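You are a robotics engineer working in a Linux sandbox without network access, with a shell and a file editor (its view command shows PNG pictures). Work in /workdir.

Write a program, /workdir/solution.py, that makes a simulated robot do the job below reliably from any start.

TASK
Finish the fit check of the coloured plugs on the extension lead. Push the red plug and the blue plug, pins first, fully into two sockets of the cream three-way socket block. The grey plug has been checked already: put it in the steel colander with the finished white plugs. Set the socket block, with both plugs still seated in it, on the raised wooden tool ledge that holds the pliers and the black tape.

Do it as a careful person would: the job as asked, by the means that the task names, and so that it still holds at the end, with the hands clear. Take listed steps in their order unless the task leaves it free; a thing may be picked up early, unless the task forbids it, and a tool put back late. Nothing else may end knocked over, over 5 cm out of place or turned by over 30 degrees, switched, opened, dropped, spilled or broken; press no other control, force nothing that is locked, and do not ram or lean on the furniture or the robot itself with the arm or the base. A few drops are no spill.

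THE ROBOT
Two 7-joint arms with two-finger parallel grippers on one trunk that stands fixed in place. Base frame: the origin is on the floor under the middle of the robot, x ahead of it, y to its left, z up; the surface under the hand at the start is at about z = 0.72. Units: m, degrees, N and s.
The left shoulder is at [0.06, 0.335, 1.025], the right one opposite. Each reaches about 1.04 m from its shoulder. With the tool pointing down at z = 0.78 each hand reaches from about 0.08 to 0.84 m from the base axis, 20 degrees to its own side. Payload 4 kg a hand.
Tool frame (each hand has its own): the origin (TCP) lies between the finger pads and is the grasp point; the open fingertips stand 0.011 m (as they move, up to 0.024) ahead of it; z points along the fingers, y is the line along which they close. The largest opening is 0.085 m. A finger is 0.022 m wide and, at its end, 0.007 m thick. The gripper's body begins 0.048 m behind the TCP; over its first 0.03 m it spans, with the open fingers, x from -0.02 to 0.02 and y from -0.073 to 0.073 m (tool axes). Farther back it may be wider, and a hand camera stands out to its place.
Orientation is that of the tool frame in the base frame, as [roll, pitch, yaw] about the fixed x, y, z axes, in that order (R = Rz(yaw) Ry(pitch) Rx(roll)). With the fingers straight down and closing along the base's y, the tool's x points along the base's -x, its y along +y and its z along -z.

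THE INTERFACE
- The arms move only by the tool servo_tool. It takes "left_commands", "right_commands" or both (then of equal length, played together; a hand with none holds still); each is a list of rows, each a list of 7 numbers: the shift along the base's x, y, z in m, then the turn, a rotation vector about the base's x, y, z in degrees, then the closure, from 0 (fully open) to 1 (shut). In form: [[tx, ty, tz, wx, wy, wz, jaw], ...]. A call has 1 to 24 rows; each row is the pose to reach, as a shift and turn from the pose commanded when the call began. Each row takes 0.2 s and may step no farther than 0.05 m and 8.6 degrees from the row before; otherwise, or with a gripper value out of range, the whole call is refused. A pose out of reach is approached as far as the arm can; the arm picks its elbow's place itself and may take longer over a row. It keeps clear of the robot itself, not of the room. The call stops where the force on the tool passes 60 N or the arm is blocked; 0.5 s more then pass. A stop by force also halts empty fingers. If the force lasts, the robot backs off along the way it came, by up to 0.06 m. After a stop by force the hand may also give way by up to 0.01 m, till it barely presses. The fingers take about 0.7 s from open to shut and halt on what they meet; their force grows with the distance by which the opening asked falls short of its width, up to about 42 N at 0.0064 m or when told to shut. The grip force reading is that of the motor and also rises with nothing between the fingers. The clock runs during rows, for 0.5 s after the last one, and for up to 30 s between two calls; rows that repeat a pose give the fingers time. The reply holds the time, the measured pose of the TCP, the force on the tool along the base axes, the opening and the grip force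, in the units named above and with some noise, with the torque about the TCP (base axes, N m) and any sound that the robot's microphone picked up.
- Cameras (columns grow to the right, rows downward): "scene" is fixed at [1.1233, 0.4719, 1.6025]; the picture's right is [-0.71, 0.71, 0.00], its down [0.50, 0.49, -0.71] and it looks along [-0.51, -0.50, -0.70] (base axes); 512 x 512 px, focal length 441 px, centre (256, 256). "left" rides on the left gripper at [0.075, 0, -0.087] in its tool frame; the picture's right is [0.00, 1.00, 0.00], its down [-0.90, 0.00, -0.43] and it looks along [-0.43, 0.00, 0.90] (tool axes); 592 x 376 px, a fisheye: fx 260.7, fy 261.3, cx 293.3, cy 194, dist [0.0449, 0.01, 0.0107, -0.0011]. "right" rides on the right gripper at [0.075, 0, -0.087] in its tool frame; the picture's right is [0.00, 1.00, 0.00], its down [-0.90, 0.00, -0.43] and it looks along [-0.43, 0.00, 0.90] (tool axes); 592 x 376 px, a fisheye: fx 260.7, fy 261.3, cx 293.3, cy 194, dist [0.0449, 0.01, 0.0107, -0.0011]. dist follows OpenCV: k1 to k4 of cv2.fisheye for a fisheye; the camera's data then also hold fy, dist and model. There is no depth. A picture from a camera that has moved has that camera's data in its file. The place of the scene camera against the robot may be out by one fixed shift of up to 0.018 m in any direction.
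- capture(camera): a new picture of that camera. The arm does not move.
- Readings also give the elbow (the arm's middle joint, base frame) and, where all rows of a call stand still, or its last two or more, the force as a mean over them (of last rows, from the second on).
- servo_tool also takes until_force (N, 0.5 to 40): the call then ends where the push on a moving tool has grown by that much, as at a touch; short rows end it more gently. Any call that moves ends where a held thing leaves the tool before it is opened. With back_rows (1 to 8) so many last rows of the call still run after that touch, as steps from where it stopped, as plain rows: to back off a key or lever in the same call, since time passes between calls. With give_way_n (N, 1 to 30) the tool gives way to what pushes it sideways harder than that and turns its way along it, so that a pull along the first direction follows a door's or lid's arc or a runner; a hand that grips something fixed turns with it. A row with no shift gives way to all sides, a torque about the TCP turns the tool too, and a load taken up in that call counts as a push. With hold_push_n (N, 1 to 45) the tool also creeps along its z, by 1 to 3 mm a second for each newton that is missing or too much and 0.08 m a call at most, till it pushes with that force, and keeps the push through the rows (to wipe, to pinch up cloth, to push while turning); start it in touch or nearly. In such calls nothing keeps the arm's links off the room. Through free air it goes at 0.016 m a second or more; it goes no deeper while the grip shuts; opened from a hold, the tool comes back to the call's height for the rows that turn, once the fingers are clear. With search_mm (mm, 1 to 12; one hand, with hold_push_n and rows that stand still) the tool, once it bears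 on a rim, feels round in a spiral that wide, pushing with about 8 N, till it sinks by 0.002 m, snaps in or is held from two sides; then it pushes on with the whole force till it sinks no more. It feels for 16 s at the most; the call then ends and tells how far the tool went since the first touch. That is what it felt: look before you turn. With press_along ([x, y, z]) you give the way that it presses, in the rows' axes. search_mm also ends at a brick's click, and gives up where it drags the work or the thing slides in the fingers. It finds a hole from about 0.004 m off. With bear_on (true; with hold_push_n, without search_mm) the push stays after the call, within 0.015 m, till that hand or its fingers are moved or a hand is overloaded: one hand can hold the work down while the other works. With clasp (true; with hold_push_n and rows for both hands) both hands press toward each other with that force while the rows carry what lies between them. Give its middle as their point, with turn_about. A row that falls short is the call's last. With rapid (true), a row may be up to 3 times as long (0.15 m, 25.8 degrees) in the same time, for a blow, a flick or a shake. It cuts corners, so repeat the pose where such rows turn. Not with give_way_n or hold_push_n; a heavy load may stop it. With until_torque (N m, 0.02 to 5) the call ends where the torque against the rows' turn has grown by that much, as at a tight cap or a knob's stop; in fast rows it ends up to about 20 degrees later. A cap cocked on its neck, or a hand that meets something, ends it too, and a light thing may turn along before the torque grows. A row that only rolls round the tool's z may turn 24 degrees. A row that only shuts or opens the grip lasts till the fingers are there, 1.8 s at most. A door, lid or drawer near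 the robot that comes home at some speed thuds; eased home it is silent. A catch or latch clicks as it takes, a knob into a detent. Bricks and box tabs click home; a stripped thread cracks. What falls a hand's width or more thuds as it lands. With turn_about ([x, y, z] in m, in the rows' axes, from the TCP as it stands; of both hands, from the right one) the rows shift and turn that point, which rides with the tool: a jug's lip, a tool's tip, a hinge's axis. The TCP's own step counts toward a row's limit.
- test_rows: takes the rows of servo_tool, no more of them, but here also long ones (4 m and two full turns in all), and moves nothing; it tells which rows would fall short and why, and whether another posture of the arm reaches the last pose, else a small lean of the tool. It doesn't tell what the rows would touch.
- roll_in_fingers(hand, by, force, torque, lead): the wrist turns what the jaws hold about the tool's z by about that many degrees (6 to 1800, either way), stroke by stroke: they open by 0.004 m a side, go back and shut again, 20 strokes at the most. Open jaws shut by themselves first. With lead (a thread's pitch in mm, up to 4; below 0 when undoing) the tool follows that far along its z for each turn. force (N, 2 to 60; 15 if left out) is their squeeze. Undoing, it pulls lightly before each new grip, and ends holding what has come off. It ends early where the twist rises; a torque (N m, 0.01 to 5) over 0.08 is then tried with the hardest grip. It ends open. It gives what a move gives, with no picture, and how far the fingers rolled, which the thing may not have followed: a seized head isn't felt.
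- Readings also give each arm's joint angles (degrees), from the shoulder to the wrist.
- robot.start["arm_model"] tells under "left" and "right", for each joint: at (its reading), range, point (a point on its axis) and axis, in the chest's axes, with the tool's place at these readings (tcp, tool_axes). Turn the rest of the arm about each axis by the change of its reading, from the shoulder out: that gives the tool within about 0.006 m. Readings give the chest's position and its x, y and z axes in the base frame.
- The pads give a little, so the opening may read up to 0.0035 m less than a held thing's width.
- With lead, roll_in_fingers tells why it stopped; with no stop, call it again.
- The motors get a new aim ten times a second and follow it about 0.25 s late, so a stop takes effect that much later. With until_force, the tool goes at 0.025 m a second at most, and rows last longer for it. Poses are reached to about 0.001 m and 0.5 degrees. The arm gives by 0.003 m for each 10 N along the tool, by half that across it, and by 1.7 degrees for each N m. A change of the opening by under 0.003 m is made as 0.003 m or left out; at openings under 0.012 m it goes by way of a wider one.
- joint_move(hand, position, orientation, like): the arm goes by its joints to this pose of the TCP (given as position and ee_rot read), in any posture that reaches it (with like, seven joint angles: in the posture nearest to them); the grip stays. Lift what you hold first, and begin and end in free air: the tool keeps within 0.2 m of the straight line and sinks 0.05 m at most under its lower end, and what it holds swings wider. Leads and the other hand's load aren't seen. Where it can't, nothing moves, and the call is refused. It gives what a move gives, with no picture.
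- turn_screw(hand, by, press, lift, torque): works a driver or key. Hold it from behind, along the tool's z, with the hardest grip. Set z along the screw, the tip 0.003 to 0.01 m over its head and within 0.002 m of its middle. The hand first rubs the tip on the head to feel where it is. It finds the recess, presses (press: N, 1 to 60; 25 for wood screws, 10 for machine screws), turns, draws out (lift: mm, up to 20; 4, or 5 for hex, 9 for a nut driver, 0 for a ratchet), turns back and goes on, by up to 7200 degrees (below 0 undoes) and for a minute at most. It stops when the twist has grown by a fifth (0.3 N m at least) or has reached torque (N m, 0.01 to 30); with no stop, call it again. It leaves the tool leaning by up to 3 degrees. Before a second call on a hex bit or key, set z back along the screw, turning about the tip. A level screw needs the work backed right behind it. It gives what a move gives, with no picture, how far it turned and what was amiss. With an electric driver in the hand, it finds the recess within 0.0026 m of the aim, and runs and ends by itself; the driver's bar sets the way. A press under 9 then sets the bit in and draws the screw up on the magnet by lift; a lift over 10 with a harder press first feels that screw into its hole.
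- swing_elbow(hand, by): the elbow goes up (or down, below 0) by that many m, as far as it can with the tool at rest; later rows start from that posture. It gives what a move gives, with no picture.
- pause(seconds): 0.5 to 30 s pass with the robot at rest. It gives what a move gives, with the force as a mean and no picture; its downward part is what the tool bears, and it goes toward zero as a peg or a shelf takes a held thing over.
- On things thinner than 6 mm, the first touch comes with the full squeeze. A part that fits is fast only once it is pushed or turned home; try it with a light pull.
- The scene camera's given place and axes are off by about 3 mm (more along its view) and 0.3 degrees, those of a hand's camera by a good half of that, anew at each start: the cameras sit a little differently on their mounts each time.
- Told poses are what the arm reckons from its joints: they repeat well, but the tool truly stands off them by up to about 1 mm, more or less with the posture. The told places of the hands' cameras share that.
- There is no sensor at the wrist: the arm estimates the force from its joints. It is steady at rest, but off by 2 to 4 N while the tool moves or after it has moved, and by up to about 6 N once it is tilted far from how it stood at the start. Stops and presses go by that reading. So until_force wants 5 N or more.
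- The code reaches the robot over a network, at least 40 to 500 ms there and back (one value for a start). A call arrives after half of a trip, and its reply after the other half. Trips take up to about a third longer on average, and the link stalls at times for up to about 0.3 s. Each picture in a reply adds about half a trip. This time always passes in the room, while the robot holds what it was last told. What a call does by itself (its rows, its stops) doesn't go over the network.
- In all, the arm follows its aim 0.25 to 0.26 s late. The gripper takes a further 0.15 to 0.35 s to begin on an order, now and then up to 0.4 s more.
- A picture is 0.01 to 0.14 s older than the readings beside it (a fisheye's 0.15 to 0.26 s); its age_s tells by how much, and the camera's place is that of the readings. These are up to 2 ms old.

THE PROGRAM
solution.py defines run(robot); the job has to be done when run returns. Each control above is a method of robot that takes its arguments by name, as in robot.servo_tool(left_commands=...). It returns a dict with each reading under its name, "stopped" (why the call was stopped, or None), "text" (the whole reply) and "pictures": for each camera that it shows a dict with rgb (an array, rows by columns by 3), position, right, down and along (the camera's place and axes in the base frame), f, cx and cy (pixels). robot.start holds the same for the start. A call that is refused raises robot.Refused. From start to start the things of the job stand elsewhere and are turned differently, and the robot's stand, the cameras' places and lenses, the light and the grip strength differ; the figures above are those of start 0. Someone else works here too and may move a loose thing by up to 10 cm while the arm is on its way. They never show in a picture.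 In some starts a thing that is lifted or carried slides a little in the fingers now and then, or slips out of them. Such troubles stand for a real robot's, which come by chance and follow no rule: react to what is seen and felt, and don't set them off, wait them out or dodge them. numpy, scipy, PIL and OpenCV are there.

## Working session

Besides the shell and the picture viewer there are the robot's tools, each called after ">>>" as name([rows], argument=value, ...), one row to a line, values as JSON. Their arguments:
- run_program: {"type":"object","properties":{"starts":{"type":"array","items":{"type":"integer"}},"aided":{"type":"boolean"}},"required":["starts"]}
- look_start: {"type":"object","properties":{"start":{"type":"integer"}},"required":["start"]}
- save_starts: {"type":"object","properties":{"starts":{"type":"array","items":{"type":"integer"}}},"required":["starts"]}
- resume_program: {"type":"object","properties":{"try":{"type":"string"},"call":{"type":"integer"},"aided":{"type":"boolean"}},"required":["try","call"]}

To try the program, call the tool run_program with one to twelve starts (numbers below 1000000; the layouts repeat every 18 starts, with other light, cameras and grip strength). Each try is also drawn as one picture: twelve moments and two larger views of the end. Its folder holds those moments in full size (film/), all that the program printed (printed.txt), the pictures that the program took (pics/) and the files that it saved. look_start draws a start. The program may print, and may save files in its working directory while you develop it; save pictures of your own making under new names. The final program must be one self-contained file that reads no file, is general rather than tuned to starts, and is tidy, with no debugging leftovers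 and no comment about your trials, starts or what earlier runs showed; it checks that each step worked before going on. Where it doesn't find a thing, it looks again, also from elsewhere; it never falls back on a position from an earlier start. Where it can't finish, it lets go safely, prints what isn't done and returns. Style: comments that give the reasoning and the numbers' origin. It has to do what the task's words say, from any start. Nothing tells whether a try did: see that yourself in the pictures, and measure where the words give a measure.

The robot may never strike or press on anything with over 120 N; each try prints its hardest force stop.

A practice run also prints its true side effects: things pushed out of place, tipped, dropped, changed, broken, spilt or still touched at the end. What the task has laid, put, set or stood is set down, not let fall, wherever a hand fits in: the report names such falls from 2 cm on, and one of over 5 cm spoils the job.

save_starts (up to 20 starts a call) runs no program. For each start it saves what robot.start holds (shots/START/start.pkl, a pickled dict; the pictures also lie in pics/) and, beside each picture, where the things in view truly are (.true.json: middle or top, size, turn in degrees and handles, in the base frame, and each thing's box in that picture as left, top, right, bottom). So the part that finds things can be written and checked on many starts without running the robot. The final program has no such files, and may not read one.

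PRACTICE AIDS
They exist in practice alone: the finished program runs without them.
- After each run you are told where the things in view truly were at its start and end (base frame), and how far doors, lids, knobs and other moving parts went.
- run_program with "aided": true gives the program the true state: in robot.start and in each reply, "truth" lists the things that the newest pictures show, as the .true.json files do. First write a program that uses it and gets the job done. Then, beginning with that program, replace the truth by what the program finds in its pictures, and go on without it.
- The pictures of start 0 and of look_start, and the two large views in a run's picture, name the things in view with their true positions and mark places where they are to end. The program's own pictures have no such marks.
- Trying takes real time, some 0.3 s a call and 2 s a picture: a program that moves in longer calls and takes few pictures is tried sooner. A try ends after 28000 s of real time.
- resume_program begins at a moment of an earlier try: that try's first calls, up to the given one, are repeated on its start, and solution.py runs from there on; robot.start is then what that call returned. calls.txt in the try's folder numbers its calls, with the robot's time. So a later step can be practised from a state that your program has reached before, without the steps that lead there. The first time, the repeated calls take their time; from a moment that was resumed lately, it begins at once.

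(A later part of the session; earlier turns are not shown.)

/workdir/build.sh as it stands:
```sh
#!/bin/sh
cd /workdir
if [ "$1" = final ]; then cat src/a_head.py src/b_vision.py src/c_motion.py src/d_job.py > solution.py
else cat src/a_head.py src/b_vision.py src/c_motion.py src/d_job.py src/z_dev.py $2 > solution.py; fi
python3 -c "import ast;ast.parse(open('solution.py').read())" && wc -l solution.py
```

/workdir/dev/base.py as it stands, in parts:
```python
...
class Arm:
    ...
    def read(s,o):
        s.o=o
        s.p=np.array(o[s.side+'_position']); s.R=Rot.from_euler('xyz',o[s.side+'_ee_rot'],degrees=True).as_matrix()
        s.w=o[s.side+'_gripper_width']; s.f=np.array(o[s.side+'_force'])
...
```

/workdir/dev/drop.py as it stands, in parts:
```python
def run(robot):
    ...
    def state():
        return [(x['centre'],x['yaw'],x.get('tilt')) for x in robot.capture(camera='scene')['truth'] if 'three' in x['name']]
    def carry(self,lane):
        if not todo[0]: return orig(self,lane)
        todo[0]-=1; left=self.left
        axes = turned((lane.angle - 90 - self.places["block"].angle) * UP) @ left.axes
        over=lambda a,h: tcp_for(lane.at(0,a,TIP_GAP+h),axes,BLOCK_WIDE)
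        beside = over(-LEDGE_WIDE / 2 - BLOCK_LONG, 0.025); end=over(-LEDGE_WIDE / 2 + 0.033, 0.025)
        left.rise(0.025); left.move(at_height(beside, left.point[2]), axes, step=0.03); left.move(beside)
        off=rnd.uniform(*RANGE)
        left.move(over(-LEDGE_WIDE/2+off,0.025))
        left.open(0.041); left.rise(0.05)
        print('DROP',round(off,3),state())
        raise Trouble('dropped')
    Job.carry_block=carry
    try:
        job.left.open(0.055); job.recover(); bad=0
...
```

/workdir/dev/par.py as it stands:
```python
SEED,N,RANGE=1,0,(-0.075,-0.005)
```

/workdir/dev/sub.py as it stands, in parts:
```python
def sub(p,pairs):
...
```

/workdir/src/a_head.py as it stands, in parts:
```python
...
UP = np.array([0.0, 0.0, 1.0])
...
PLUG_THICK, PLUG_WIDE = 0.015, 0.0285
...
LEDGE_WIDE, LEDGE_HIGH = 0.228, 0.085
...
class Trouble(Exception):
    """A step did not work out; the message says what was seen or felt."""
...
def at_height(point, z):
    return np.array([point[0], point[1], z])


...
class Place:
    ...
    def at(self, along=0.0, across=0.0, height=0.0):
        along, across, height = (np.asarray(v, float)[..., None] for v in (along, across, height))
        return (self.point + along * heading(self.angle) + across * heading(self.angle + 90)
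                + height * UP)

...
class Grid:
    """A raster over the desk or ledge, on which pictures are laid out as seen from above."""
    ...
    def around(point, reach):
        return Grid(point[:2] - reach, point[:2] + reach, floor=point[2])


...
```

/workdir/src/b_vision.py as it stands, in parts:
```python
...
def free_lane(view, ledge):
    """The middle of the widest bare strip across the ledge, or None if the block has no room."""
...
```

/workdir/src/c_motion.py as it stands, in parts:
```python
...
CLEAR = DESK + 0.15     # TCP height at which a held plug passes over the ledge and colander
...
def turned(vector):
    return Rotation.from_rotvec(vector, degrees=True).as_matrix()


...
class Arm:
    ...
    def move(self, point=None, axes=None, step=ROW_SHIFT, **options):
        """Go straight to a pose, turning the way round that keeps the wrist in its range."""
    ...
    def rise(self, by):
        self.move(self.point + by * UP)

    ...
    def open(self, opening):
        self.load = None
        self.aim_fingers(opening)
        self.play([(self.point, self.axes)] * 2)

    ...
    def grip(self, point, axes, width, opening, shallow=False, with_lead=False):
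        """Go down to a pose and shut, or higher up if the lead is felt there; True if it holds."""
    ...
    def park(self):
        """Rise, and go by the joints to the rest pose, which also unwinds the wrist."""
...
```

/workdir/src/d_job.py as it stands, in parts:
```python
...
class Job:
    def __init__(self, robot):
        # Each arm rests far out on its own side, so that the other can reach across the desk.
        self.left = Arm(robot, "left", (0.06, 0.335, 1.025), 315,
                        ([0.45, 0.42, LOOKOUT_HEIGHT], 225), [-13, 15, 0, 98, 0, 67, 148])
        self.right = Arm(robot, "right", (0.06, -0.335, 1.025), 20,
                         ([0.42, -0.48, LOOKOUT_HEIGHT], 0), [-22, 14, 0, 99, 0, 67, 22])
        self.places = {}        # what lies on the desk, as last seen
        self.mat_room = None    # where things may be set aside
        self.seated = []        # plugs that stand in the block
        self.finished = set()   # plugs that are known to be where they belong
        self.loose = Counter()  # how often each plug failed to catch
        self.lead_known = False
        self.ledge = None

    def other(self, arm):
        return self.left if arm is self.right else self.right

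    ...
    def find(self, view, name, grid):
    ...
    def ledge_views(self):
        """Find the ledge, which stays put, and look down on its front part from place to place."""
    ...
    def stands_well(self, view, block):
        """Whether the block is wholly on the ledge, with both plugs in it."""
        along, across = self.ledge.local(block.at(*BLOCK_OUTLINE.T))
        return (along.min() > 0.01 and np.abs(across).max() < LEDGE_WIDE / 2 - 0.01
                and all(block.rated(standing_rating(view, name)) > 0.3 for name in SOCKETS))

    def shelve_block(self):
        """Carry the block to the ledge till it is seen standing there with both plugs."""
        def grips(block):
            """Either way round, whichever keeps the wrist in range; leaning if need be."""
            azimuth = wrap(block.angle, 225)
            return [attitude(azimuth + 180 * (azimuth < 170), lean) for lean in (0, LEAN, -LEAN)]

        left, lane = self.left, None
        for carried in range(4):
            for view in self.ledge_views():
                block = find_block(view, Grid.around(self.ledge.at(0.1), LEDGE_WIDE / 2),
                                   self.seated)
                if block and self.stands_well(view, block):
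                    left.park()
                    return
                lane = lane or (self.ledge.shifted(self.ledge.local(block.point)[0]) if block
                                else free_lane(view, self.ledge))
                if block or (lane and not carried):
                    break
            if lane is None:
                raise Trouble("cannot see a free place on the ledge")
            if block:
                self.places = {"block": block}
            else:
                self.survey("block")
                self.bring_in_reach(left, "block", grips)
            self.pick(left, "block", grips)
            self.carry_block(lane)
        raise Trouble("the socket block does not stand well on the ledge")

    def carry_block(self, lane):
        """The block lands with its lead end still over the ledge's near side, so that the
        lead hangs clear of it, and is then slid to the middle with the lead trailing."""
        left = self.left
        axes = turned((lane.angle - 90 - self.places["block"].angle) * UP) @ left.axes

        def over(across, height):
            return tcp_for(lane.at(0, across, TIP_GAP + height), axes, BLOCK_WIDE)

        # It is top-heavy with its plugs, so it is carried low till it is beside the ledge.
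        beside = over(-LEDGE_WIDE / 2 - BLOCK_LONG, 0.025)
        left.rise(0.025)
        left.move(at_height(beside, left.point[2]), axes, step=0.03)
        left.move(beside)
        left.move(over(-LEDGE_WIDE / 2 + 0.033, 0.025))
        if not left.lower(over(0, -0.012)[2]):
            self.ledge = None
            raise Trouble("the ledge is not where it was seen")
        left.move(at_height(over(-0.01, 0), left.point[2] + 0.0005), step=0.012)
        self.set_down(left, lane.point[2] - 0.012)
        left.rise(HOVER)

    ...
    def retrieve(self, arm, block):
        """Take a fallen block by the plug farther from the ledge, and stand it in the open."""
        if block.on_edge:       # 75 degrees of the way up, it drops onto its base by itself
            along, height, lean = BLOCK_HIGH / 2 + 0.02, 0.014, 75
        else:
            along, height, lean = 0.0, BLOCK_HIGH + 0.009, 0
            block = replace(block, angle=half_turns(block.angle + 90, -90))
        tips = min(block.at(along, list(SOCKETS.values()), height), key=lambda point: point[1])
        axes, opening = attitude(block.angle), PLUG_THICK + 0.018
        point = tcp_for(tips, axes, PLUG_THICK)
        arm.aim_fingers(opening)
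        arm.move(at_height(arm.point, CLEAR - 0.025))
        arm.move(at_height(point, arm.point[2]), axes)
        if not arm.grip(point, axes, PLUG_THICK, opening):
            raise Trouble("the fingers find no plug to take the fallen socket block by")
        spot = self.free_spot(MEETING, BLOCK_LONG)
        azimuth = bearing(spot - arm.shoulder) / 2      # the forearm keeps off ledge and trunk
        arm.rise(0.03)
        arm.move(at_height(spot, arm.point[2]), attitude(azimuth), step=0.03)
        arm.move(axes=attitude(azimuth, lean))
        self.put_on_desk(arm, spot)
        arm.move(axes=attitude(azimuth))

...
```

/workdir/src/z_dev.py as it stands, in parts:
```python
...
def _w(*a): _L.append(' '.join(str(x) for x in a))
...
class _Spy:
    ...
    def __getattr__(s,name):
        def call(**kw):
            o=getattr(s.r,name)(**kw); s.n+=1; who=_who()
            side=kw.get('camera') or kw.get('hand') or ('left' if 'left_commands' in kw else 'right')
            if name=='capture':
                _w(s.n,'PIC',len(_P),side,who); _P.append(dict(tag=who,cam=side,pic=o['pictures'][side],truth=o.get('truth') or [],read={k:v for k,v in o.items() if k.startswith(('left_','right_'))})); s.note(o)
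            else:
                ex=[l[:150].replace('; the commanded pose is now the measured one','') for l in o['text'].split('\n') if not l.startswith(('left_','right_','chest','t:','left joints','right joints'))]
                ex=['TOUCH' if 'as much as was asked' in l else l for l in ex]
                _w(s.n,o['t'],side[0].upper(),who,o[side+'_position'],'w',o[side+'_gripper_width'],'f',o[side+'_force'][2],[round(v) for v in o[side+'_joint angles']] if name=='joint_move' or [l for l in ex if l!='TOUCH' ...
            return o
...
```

>>> resume_program(try="034_start61448", call=218, aided=true)

```text
start 61448: the program ran to its end; ended at 543 s after 54 calls; force stops 0; side effects: none; picture: runs/038_start61448/film.png
truly, at the start (base frame, m): red plug middle [0.55, 0.025, 0.727], turned -90.0 degrees; three-way socket block middle [0.583, -0.186, 0.73], turned 169.0 degrees; blue plug middle [0.55, -0.075, 0.727], turned -90.0 degrees; grey plug middle [0.6, -0.3, 0.727], turned -90.0 degrees; steel colander middle [0.825, -0.194, 0.763], turned -117.0 degrees; tool ledge top [0.65, 0.275, 0.805], turned -90.0 degrees; pliers handle middle [0.647, 0.244, 0.81], turned to 0.0 degrees (shut 0.0, open 36.0); steel pliers middle [0.652, 0.232, 0.809], turned -90.0 degrees; insulating tape roll middle [0.714, 0.271, 0.814], turned -70.0 degrees; black screwdriver middle [0.666, 0.32, 0.814], turned 95.0 degrees; extension cord middle [0.516, 0.09, 0.674]; glass cup middle [0.766, 0.239, 0.839], turned -90.0 degrees
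truly, at the end (base frame, m): red plug middle [0.557, 0.238, 0.836], turned 1.0 degrees; three-way socket block middle [0.556, 0.266, 0.815], turned 1.0 degrees; blue plug middle [0.555, 0.294, 0.836], turned 1.0 degrees; grey plug middle [0.806, -0.191, 0.738], turned -93.0 degrees; steel colander middle [0.825, -0.194, 0.763], turned -117.0 degrees; tool ledge top [0.65, 0.275, 0.805], turned -90.0 degrees; black screwdriver middle [0.666, 0.32, 0.814], turned 95.0 degrees; green plug middle [0.58, -0.45, 0.727], turned -90.0 degrees; pliers handle middle [0.647, 0.244, 0.81], turned to 0.0 degrees (shut 0.0, open 36.0); steel pliers middle [0.652, 0.232, 0.809], turned -90.0 degrees; insulating tape roll middle [0.714, 0.271, 0.814], turned -70.0 degrees; orange tester screwdriver middle [0.71, -0.484, 0.726], turned 0.0 degrees; glass cup middle [0.766, 0.239, 0.839], turned -90.0 degrees; extension cord middle [0.492, 0.125, 0.684]
truly, parts that move: pliers handle turns from 0 (shut) to 36 (open) degrees: 0 at the start, 0 to 0 on the way, 0 at the end; left box flap turns from 0 (shut) to 204 (open) degrees: 204 at the start, 204 to 204 on the way, 204 at the end
DONE [([0.556, 0.266, 0.815], 1.0, 0)]
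```

>>> resume_program(try="033_start917152", call=173, aided=true)

```text
start 917152: the program ran to its end; ended at 360 s after 21 calls; force stops 0; side effects: socket block was dropped, not set down; spare was dropped, not set down; picture: runs/039_start917152/film.png
truly, at the start (base frame, m): red plug middle [0.45, -0.025, 0.727], turned -90.0 degrees; three-way socket block middle [0.429, -0.209, 0.73], turned 34.0 degrees; blue plug middle [0.45, -0.125, 0.727], turned -90.0 degrees; grey plug middle [0.5, -0.35, 0.727], turned -90.0 degrees; steel colander middle [0.725, -0.244, 0.763], turned -117.0 degrees; tool ledge top [0.55, 0.225, 0.805], turned -90.0 degrees; pliers handle middle [0.547, 0.194, 0.81], turned to 0.0 degrees (shut 0.0, open 36.0); steel pliers middle [0.552, 0.182, 0.809], turned -90.0 degrees; insulating tape roll middle [0.614, 0.221, 0.814], turned -70.0 degrees; glass cup middle [0.666, 0.189, 0.839], turned -90.0 degrees; black screwdriver middle [0.566, 0.27, 0.814], turned 95.0 degrees; green plug middle [0.48, -0.5, 0.727], turned -90.0 degrees; extension cord middle [0.422, -0.007, 0.692]; white plug middle [0.697, -0.3, 0.737], turned 85.0 degrees; plug cover middle [0.633, 0.02, 0.731], turned 48.0 degrees; orange tester screwdriver middle [0.61, -0.534, 0.726], turned 0.0 degrees
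truly, at the end (base frame, m): red plug middle [0.427, 0.116, 0.824], turned -7.0 degrees; three-way socket block middle [0.451, 0.141, 0.823], turned 180.0 degrees; blue plug middle [0.434, 0.171, 0.824], turned 170.0 degrees; grey plug middle [0.709, -0.246, 0.741], turned -95.0 degrees; steel colander middle [0.725, -0.244, 0.763], turned -117.0 degrees; tool ledge top [0.55, 0.225, 0.805], turned -90.0 degrees; black screwdriver middle [0.566, 0.27, 0.814], turned 95.0 degrees; green plug middle [0.48, -0.5, 0.727], turned -90.0 degrees; pliers handle middle [0.547, 0.193, 0.81], turned to -0.4 degrees (shut 0.0, open 36.0); insulating tape roll middle [0.614, 0.221, 0.814], turned -70.0 degrees; steel pliers middle [0.552, 0.182, 0.809], turned -90.0 degrees; orange tester screwdriver middle [0.61, -0.534, 0.726], turned 0.0 degrees; glass cup middle [0.666, 0.189, 0.839], turned -90.0 degrees; white plug middle [0.697, -0.3, 0.737], turned 85.0 degrees; white plug middle [0.678, -0.259, 0.732], turned -151.0 degrees; white plug middle [0.672, -0.221, 0.74], turned 161.0 degrees
truly, parts that move: pliers handle turns from 0 (shut) to 36 (open) degrees: 0 at the start, -0.4 to 0 on the way, -0.4 at the end; left box flap turns from 0 (shut) to 204 (open) degrees: 204 at the start, 204 to 204 on the way, 204 at the end
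cannot see a free place on the ledge [([0.451, 0.141, 0.823], 180.0, 90)]
cannot see a free place on the ledge [([0.451, 0.141, 0.823], 180.0, 90)]
```

```bash
cd /workdir && for r in 038_start61448 039_start917152; do echo == $r; grep -n -E "retrieve|toppled|T three|PRINT|put_on_desk" runs/$r/log.txt | cut -c1-125 | head -22; done
```

```text
== 038_start61448
15:      = find_toppled Place([0.5117 0.0775] -162.6 s1.87)
22:      = find_toppled Place([0.509  0.0823] -165.4 s1.94)
23:15 454.2 L retrieve<close_in<uncover [0.5123, 0.0773, 0.8449] w 0.0331 f -0.2 
24:16 455.1 L retrieve<close_in<uncover [0.4873, 0.0471, 0.8451] w 0.0331 f 0.7 
25:17 456.2 L grip<retrieve<close_in [0.4865, 0.047, 0.784] w 0.0331 f 1.0 
26:18 458.2 L lower<grip<retrieve [0.4875, 0.0476, 0.7578] w 0.0331 f 0.1 
29:20 461.0 L rise<retrieve<close_in [0.4869, 0.0479, 0.7877] w 0.0151 f -1.1 
30:21 465.4 L retrieve<close_in<uncover [0.558, -0.07, 0.7886] w 0.0151 f -0.7 
31:22 468.5 L retrieve<close_in<uncover [0.5581, -0.0697, 0.7888] w 0.0151 f -0.8 
32:23 469.4 L put_on_desk<retrieve<close_in [0.5585, -0.0697, 0.7886] w 0.0151 f -0.6 
33:24 470.3 L put_on_desk<retrieve<close_in [0.5365, -0.0615, 0.7884] w 0.0151 f -0.9 
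34:25 472.5 L lower<set_down<put_on_desk [0.5361, -0.0622, 0.7762] w 0.0151 f 1.1  TOUCH
35:26 474.0 L open<set_down<put_on_desk [0.5361, -0.0612, 0.7762] w 0.0263 f 0.7 
36:27 475.1 L rise<put_on_desk<retrieve [0.5356, -0.0608, 0.8379] w 0.0263 f 0.7 
37:28 478.2 L retrieve<close_in<uncover [0.5366, -0.0611, 0.8381] w 0.0263 f 0.1 
43:      T three-way [0.526, -0.087, 0.73] 156.0 0
70:      T three-way [0.556, 0.266, 0.815] 1.0 0
74:PRINT DONE [([0.556, 0.266, 0.815], 1.0, 0)]
== 039_start917152
19:PRINT cannot see a free place on the ledge [([0.451, 0.141, 0.823], 180.0, 90)]
33:PRINT cannot see a free place on the ledge [([0.451, 0.141, 0.823], 180.0, 90)]
```

```bash
cd /workdir && python3 - <<'E'
exec(open('/workdir/dev/sub.py').read())
sub('d_job.py',[
(('''        left, lane = self.left, None
        for carried''','''            if block:
                self.places = {"block": block}'''),
'''        left = self.left
        for carried in range(4):
            for view in self.ledge_views():
                block = self.find(view, "block", Grid.around(self.ledge.at(0.1), LEDGE_WIDE / 2))
                if block and self.stands_well(view, block):
                    left.park()
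                    return
                if not block:
                    self.lane = free_lane(view, self.ledge) or self.lane
                if block or (self.lane and not carried):
                    break
            if self.lane is None:
                raise Trouble("cannot see a free place on the ledge")
'''),
("            self.carry_block(lane)\n","            self.carry_block(self.lane)\n"),
("        self.ledge = None\n\n    def other","        self.ledge = None\n        self.lane = None        # the bare strip across the ledge that is to take the block\n\n    def other"),
('''        return (along.min() > 0.01 and np.abs(across).max() < LEDGE_WIDE / 2 - 0.01
''','''        return (not block.on_edge
                and along.min() > 0.01 and np.abs(across).max() < LEDGE_WIDE / 2 - 0.01
'''),
("Whether the block is wholly on the ledge, with both plugs in it.","Whether the block is upright and wholly on the ledge, with both plugs in it."),
('''        arm.move(at_height(arm.point, CLEAR - 0.025))
        arm.move(at_height(point, arm.point[2]), axes)
        if not arm.grip(point, axes, PLUG_THICK''','''        arm.move(at_height(arm.point, block.point[2] + LEDGE_HIGH + 0.04))
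        arm.move(at_height(point, arm.point[2]), axes)
        if not arm.grip(point, axes, PLUG_THICK'''),
])
s=open('/workdir/dev/drop.py').read()
s=s.replace("""        left.rise(0.025); left.move(at_height(beside, left.point[2]), axes, step=0.03); left.move(beside)
        off=rnd.uniform(*RANGE)
        left.move(over(-LEDGE_WIDE/2+off,0.025))
""","""        left.rise(0.025); left.move(at_height(beside, left.point[2]), axes, step=0.03)
        off=rnd.uniform(*RANGE)
        if NEAR and todo[0]%2:
            off=-rnd.uniform(0.05,0.065); left.move(axes=turned(rnd.choice([-1,1])*rnd.uniform(45,90)*UP)@axes)
            left.move(at_height(over(-LEDGE_WIDE/2+off,0),left.point[2]))
        else:
            left.move(beside); left.move(over(-LEDGE_WIDE/2+off,0.025))
""").replace("robot.capture(camera='scene')","job.left.robot.capture(camera='scene')")
open('/workdir/dev/drop.py','w').write(s)
s=open('/workdir/src/z_dev.py').read()
s=s.replace("read={k:v","read={k:v").replace("_w(s.n,'PIC',len(_P),side,who); _P.append(","_w(s.n,'PIC',len(_P),side,who); side=='scene' or _P.append(")
open('/workdir/src/z_dev.py','w').write(s)
E
echo "SEED,N,RANGE,NEAR=2,0,(-0.045,0.005),1" > dev/par.py; ./build.sh dev "dev/par.py dev/drop.py"
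```

```text
1474 solution.py
```

>>> resume_program(try="033_start917152", call=173, aided=true)

```text
start 917152: the program ran to its end; ended at 346 s after 13 calls; force stops 0; side effects: socket block was dropped, not set down; spare was dropped, not set down; picture: runs/040_start917152/film.png
truly, at the start (base frame, m): red plug middle [0.45, -0.025, 0.727], turned -90.0 degrees; three-way socket block middle [0.429, -0.209, 0.73], turned 34.0 degrees; blue plug middle [0.45, -0.125, 0.727], turned -90.0 degrees; grey plug middle [0.5, -0.35, 0.727], turned -90.0 degrees; steel colander middle [0.725, -0.244, 0.763], turned -117.0 degrees; tool ledge top [0.55, 0.225, 0.805], turned -90.0 degrees; pliers handle middle [0.547, 0.194, 0.81], turned to 0.0 degrees (shut 0.0, open 36.0); steel pliers middle [0.552, 0.182, 0.809], turned -90.0 degrees; insulating tape roll middle [0.614, 0.221, 0.814], turned -70.0 degrees; glass cup middle [0.666, 0.189, 0.839], turned -90.0 degrees; black screwdriver middle [0.566, 0.27, 0.814], turned 95.0 degrees; green plug middle [0.48, -0.5, 0.727], turned -90.0 degrees; extension cord middle [0.422, -0.007, 0.692]; white plug middle [0.697, -0.3, 0.737], turned 85.0 degrees; plug cover middle [0.633, 0.02, 0.731], turned 48.0 degrees; orange tester screwdriver middle [0.61, -0.534, 0.726], turned 0.0 degrees
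truly, at the end (base frame, m): red plug middle [0.427, 0.116, 0.824], turned -7.0 degrees; three-way socket block middle [0.451, 0.141, 0.823], turned 180.0 degrees; blue plug middle [0.434, 0.171, 0.824], turned 170.0 degrees; grey plug middle [0.709, -0.246, 0.741], turned -95.0 degrees; steel colander middle [0.725, -0.244, 0.763], turned -117.0 degrees; tool ledge top [0.55, 0.225, 0.805], turned -90.0 degrees; black screwdriver middle [0.566, 0.27, 0.814], turned 95.0 degrees; green plug middle [0.48, -0.5, 0.727], turned -90.0 degrees; pliers handle middle [0.547, 0.193, 0.81], turned to -0.4 degrees (shut 0.0, open 36.0); insulating tape roll middle [0.614, 0.221, 0.814], turned -70.0 degrees; steel pliers middle [0.552, 0.182, 0.809], turned -90.0 degrees; orange tester screwdriver middle [0.61, -0.534, 0.726], turned 0.0 degrees; glass cup middle [0.666, 0.189, 0.839], turned -90.0 degrees; white plug middle [0.697, -0.3, 0.737], turned 85.0 degrees; white plug middle [0.678, -0.259, 0.732], turned -151.0 degrees; white plug middle [0.672, -0.221, 0.74], turned 161.0 degrees
truly, parts that move: pliers handle turns from 0 (shut) to 36 (open) degrees: 0 at the start, -0.4 to 0 on the way, -0.4 at the end; left box flap turns from 0 (shut) to 204 (open) degrees: 204 at the start, 204 to 204 on the way, 204 at the end
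cannot see a free place on the ledge [([0.451, 0.141, 0.823], 180.0, 90)]
cannot see a free place on the ledge [([0.451, 0.141, 0.823], 180.0, 90)]
```

```bash
cd /workdir && grep -n -E "retrieve|toppled|T three|PRINT|put_on_desk" runs/040_*/log.txt | cut -c1-125 | head -22; echo "SEED,N,RANGE,NEAR=2,10,(-0.045,0.005),1" > dev/par.py; ./build.sh dev "dev/par.py dev/drop.py"
```

```text
10:      = find_toppled Place([0.4505 0.1393] 172.0 s2.00)
12:PRINT cannot see a free place on the ledge [([0.451, 0.141, 0.823], 180.0, 90)]
17:      = find_toppled Place([0.4507 0.141 ] 173.1 s2.00)
19:PRINT cannot see a free place on the ledge [([0.451, 0.141, 0.823], 180.0, 90)]
1474 solution.py
```

>>> resume_program(try="031_start917152", call=107, aided=true)

```text
start 917152: the program ran to its end; ended at 1177 s after 440 calls; force stops 0; side effects: none; picture: runs/041_start917152/film.png
truly, at the start (base frame, m): red plug middle [0.45, -0.025, 0.727], turned -90.0 degrees; three-way socket block middle [0.429, -0.209, 0.73], turned 34.0 degrees; blue plug middle [0.45, -0.125, 0.727], turned -90.0 degrees; grey plug middle [0.5, -0.35, 0.727], turned -90.0 degrees; steel colander middle [0.725, -0.244, 0.763], turned -117.0 degrees; tool ledge top [0.55, 0.225, 0.805], turned -90.0 degrees; pliers handle middle [0.547, 0.194, 0.81], turned to 0.0 degrees (shut 0.0, open 36.0); steel pliers middle [0.552, 0.182, 0.809], turned -90.0 degrees; insulating tape roll middle [0.614, 0.221, 0.814], turned -70.0 degrees; glass cup middle [0.666, 0.189, 0.839], turned -90.0 degrees; black screwdriver middle [0.566, 0.27, 0.814], turned 95.0 degrees; green plug middle [0.48, -0.5, 0.727], turned -90.0 degrees; extension cord middle [0.422, -0.007, 0.692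]; white plug middle [0.697, -0.3, 0.737], turned 85.0 degrees; plug cover middle [0.633, 0.02, 0.731], turned 48.0 degrees; orange tester screwdriver middle [0.61, -0.534, 0.726], turned 0.0 degrees
truly, at the end (base frame, m): red plug middle [0.459, 0.195, 0.837], turned 179.0 degrees; three-way socket block middle [0.459, 0.223, 0.816], turned -1.0 degrees; blue plug middle [0.458, 0.251, 0.837], turned 179.0 degrees; grey plug middle [0.709, -0.246, 0.741], turned -95.0 degrees; steel colander middle [0.725, -0.244, 0.763], turned -117.0 degrees; tool ledge top [0.55, 0.225, 0.805], turned -90.0 degrees; black screwdriver middle [0.566, 0.27, 0.814], turned 95.0 degrees; green plug middle [0.48, -0.5, 0.727], turned -90.0 degrees; pliers handle middle [0.547, 0.194, 0.81], turned to 0.0 degrees (shut 0.0, open 36.0); insulating tape roll middle [0.614, 0.221, 0.814], turned -70.0 degrees; steel pliers middle [0.552, 0.182, 0.809], turned -90.0 degrees; orange tester screwdriver middle [0.61, -0.534, 0.726], turned 0.0 degrees; glass cup middle [0.666, 0.189, 0.839], turned -90.0 degrees; white plug middle [0.697, -0.3, 0.737], turned 85.0 degrees; white plug middle [0.678, -0.259, 0.732], turned -151.0 degrees; white plug middle [0.672, -0.221, 0.74], turned 161.0 degrees
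truly, parts that move: pliers handle turns from 0 (shut) to 36 (open) degrees: 0 at the start, 0 to 0 on the way, 0 at the end; left box flap turns from 0 (shut) to 204 (open) degrees: 204 at the start, 204 to 204 on the way, 204 at the end; right box flap turns from 0 (shut) to 212 (open) degrees: 212 at the start, 212 to 212 on the way, 212 at the end
a held thing slipped out near the left hand [([0.423, -0.097, 0.73], -2.0, 0)]
DROP 0.003 [([0.469, 0.067, 0.734], -41.0, 5)]
DROP -0.051 [([0.461, 0.069, 0.734], -62.0, 6)]
DROP -0.037 [([0.481, 0.071, 0.734], -46.0, 5)]
DROP -0.063 [([0.457, 0.056, 0.735], 55.0, 2)]
DROP -0.015 [([0.51, 0.074, 0.737], -52.0, 12)]
DROP -0.052 [([0.462, 0.066, 0.736], 58.0, 7)]
DROP -0.005 [([0.491, 0.03, 0.741], 167.0, 101)]
DROP -0.058 [([0.464, 0.063, 0.738], 66.0, 13)]
DROP -0.023 [([0.407, 0.082, 0.742], 70.0, 82)]
DONE [([0.459, 0.223, 0.816], -1.0, 1)]
```

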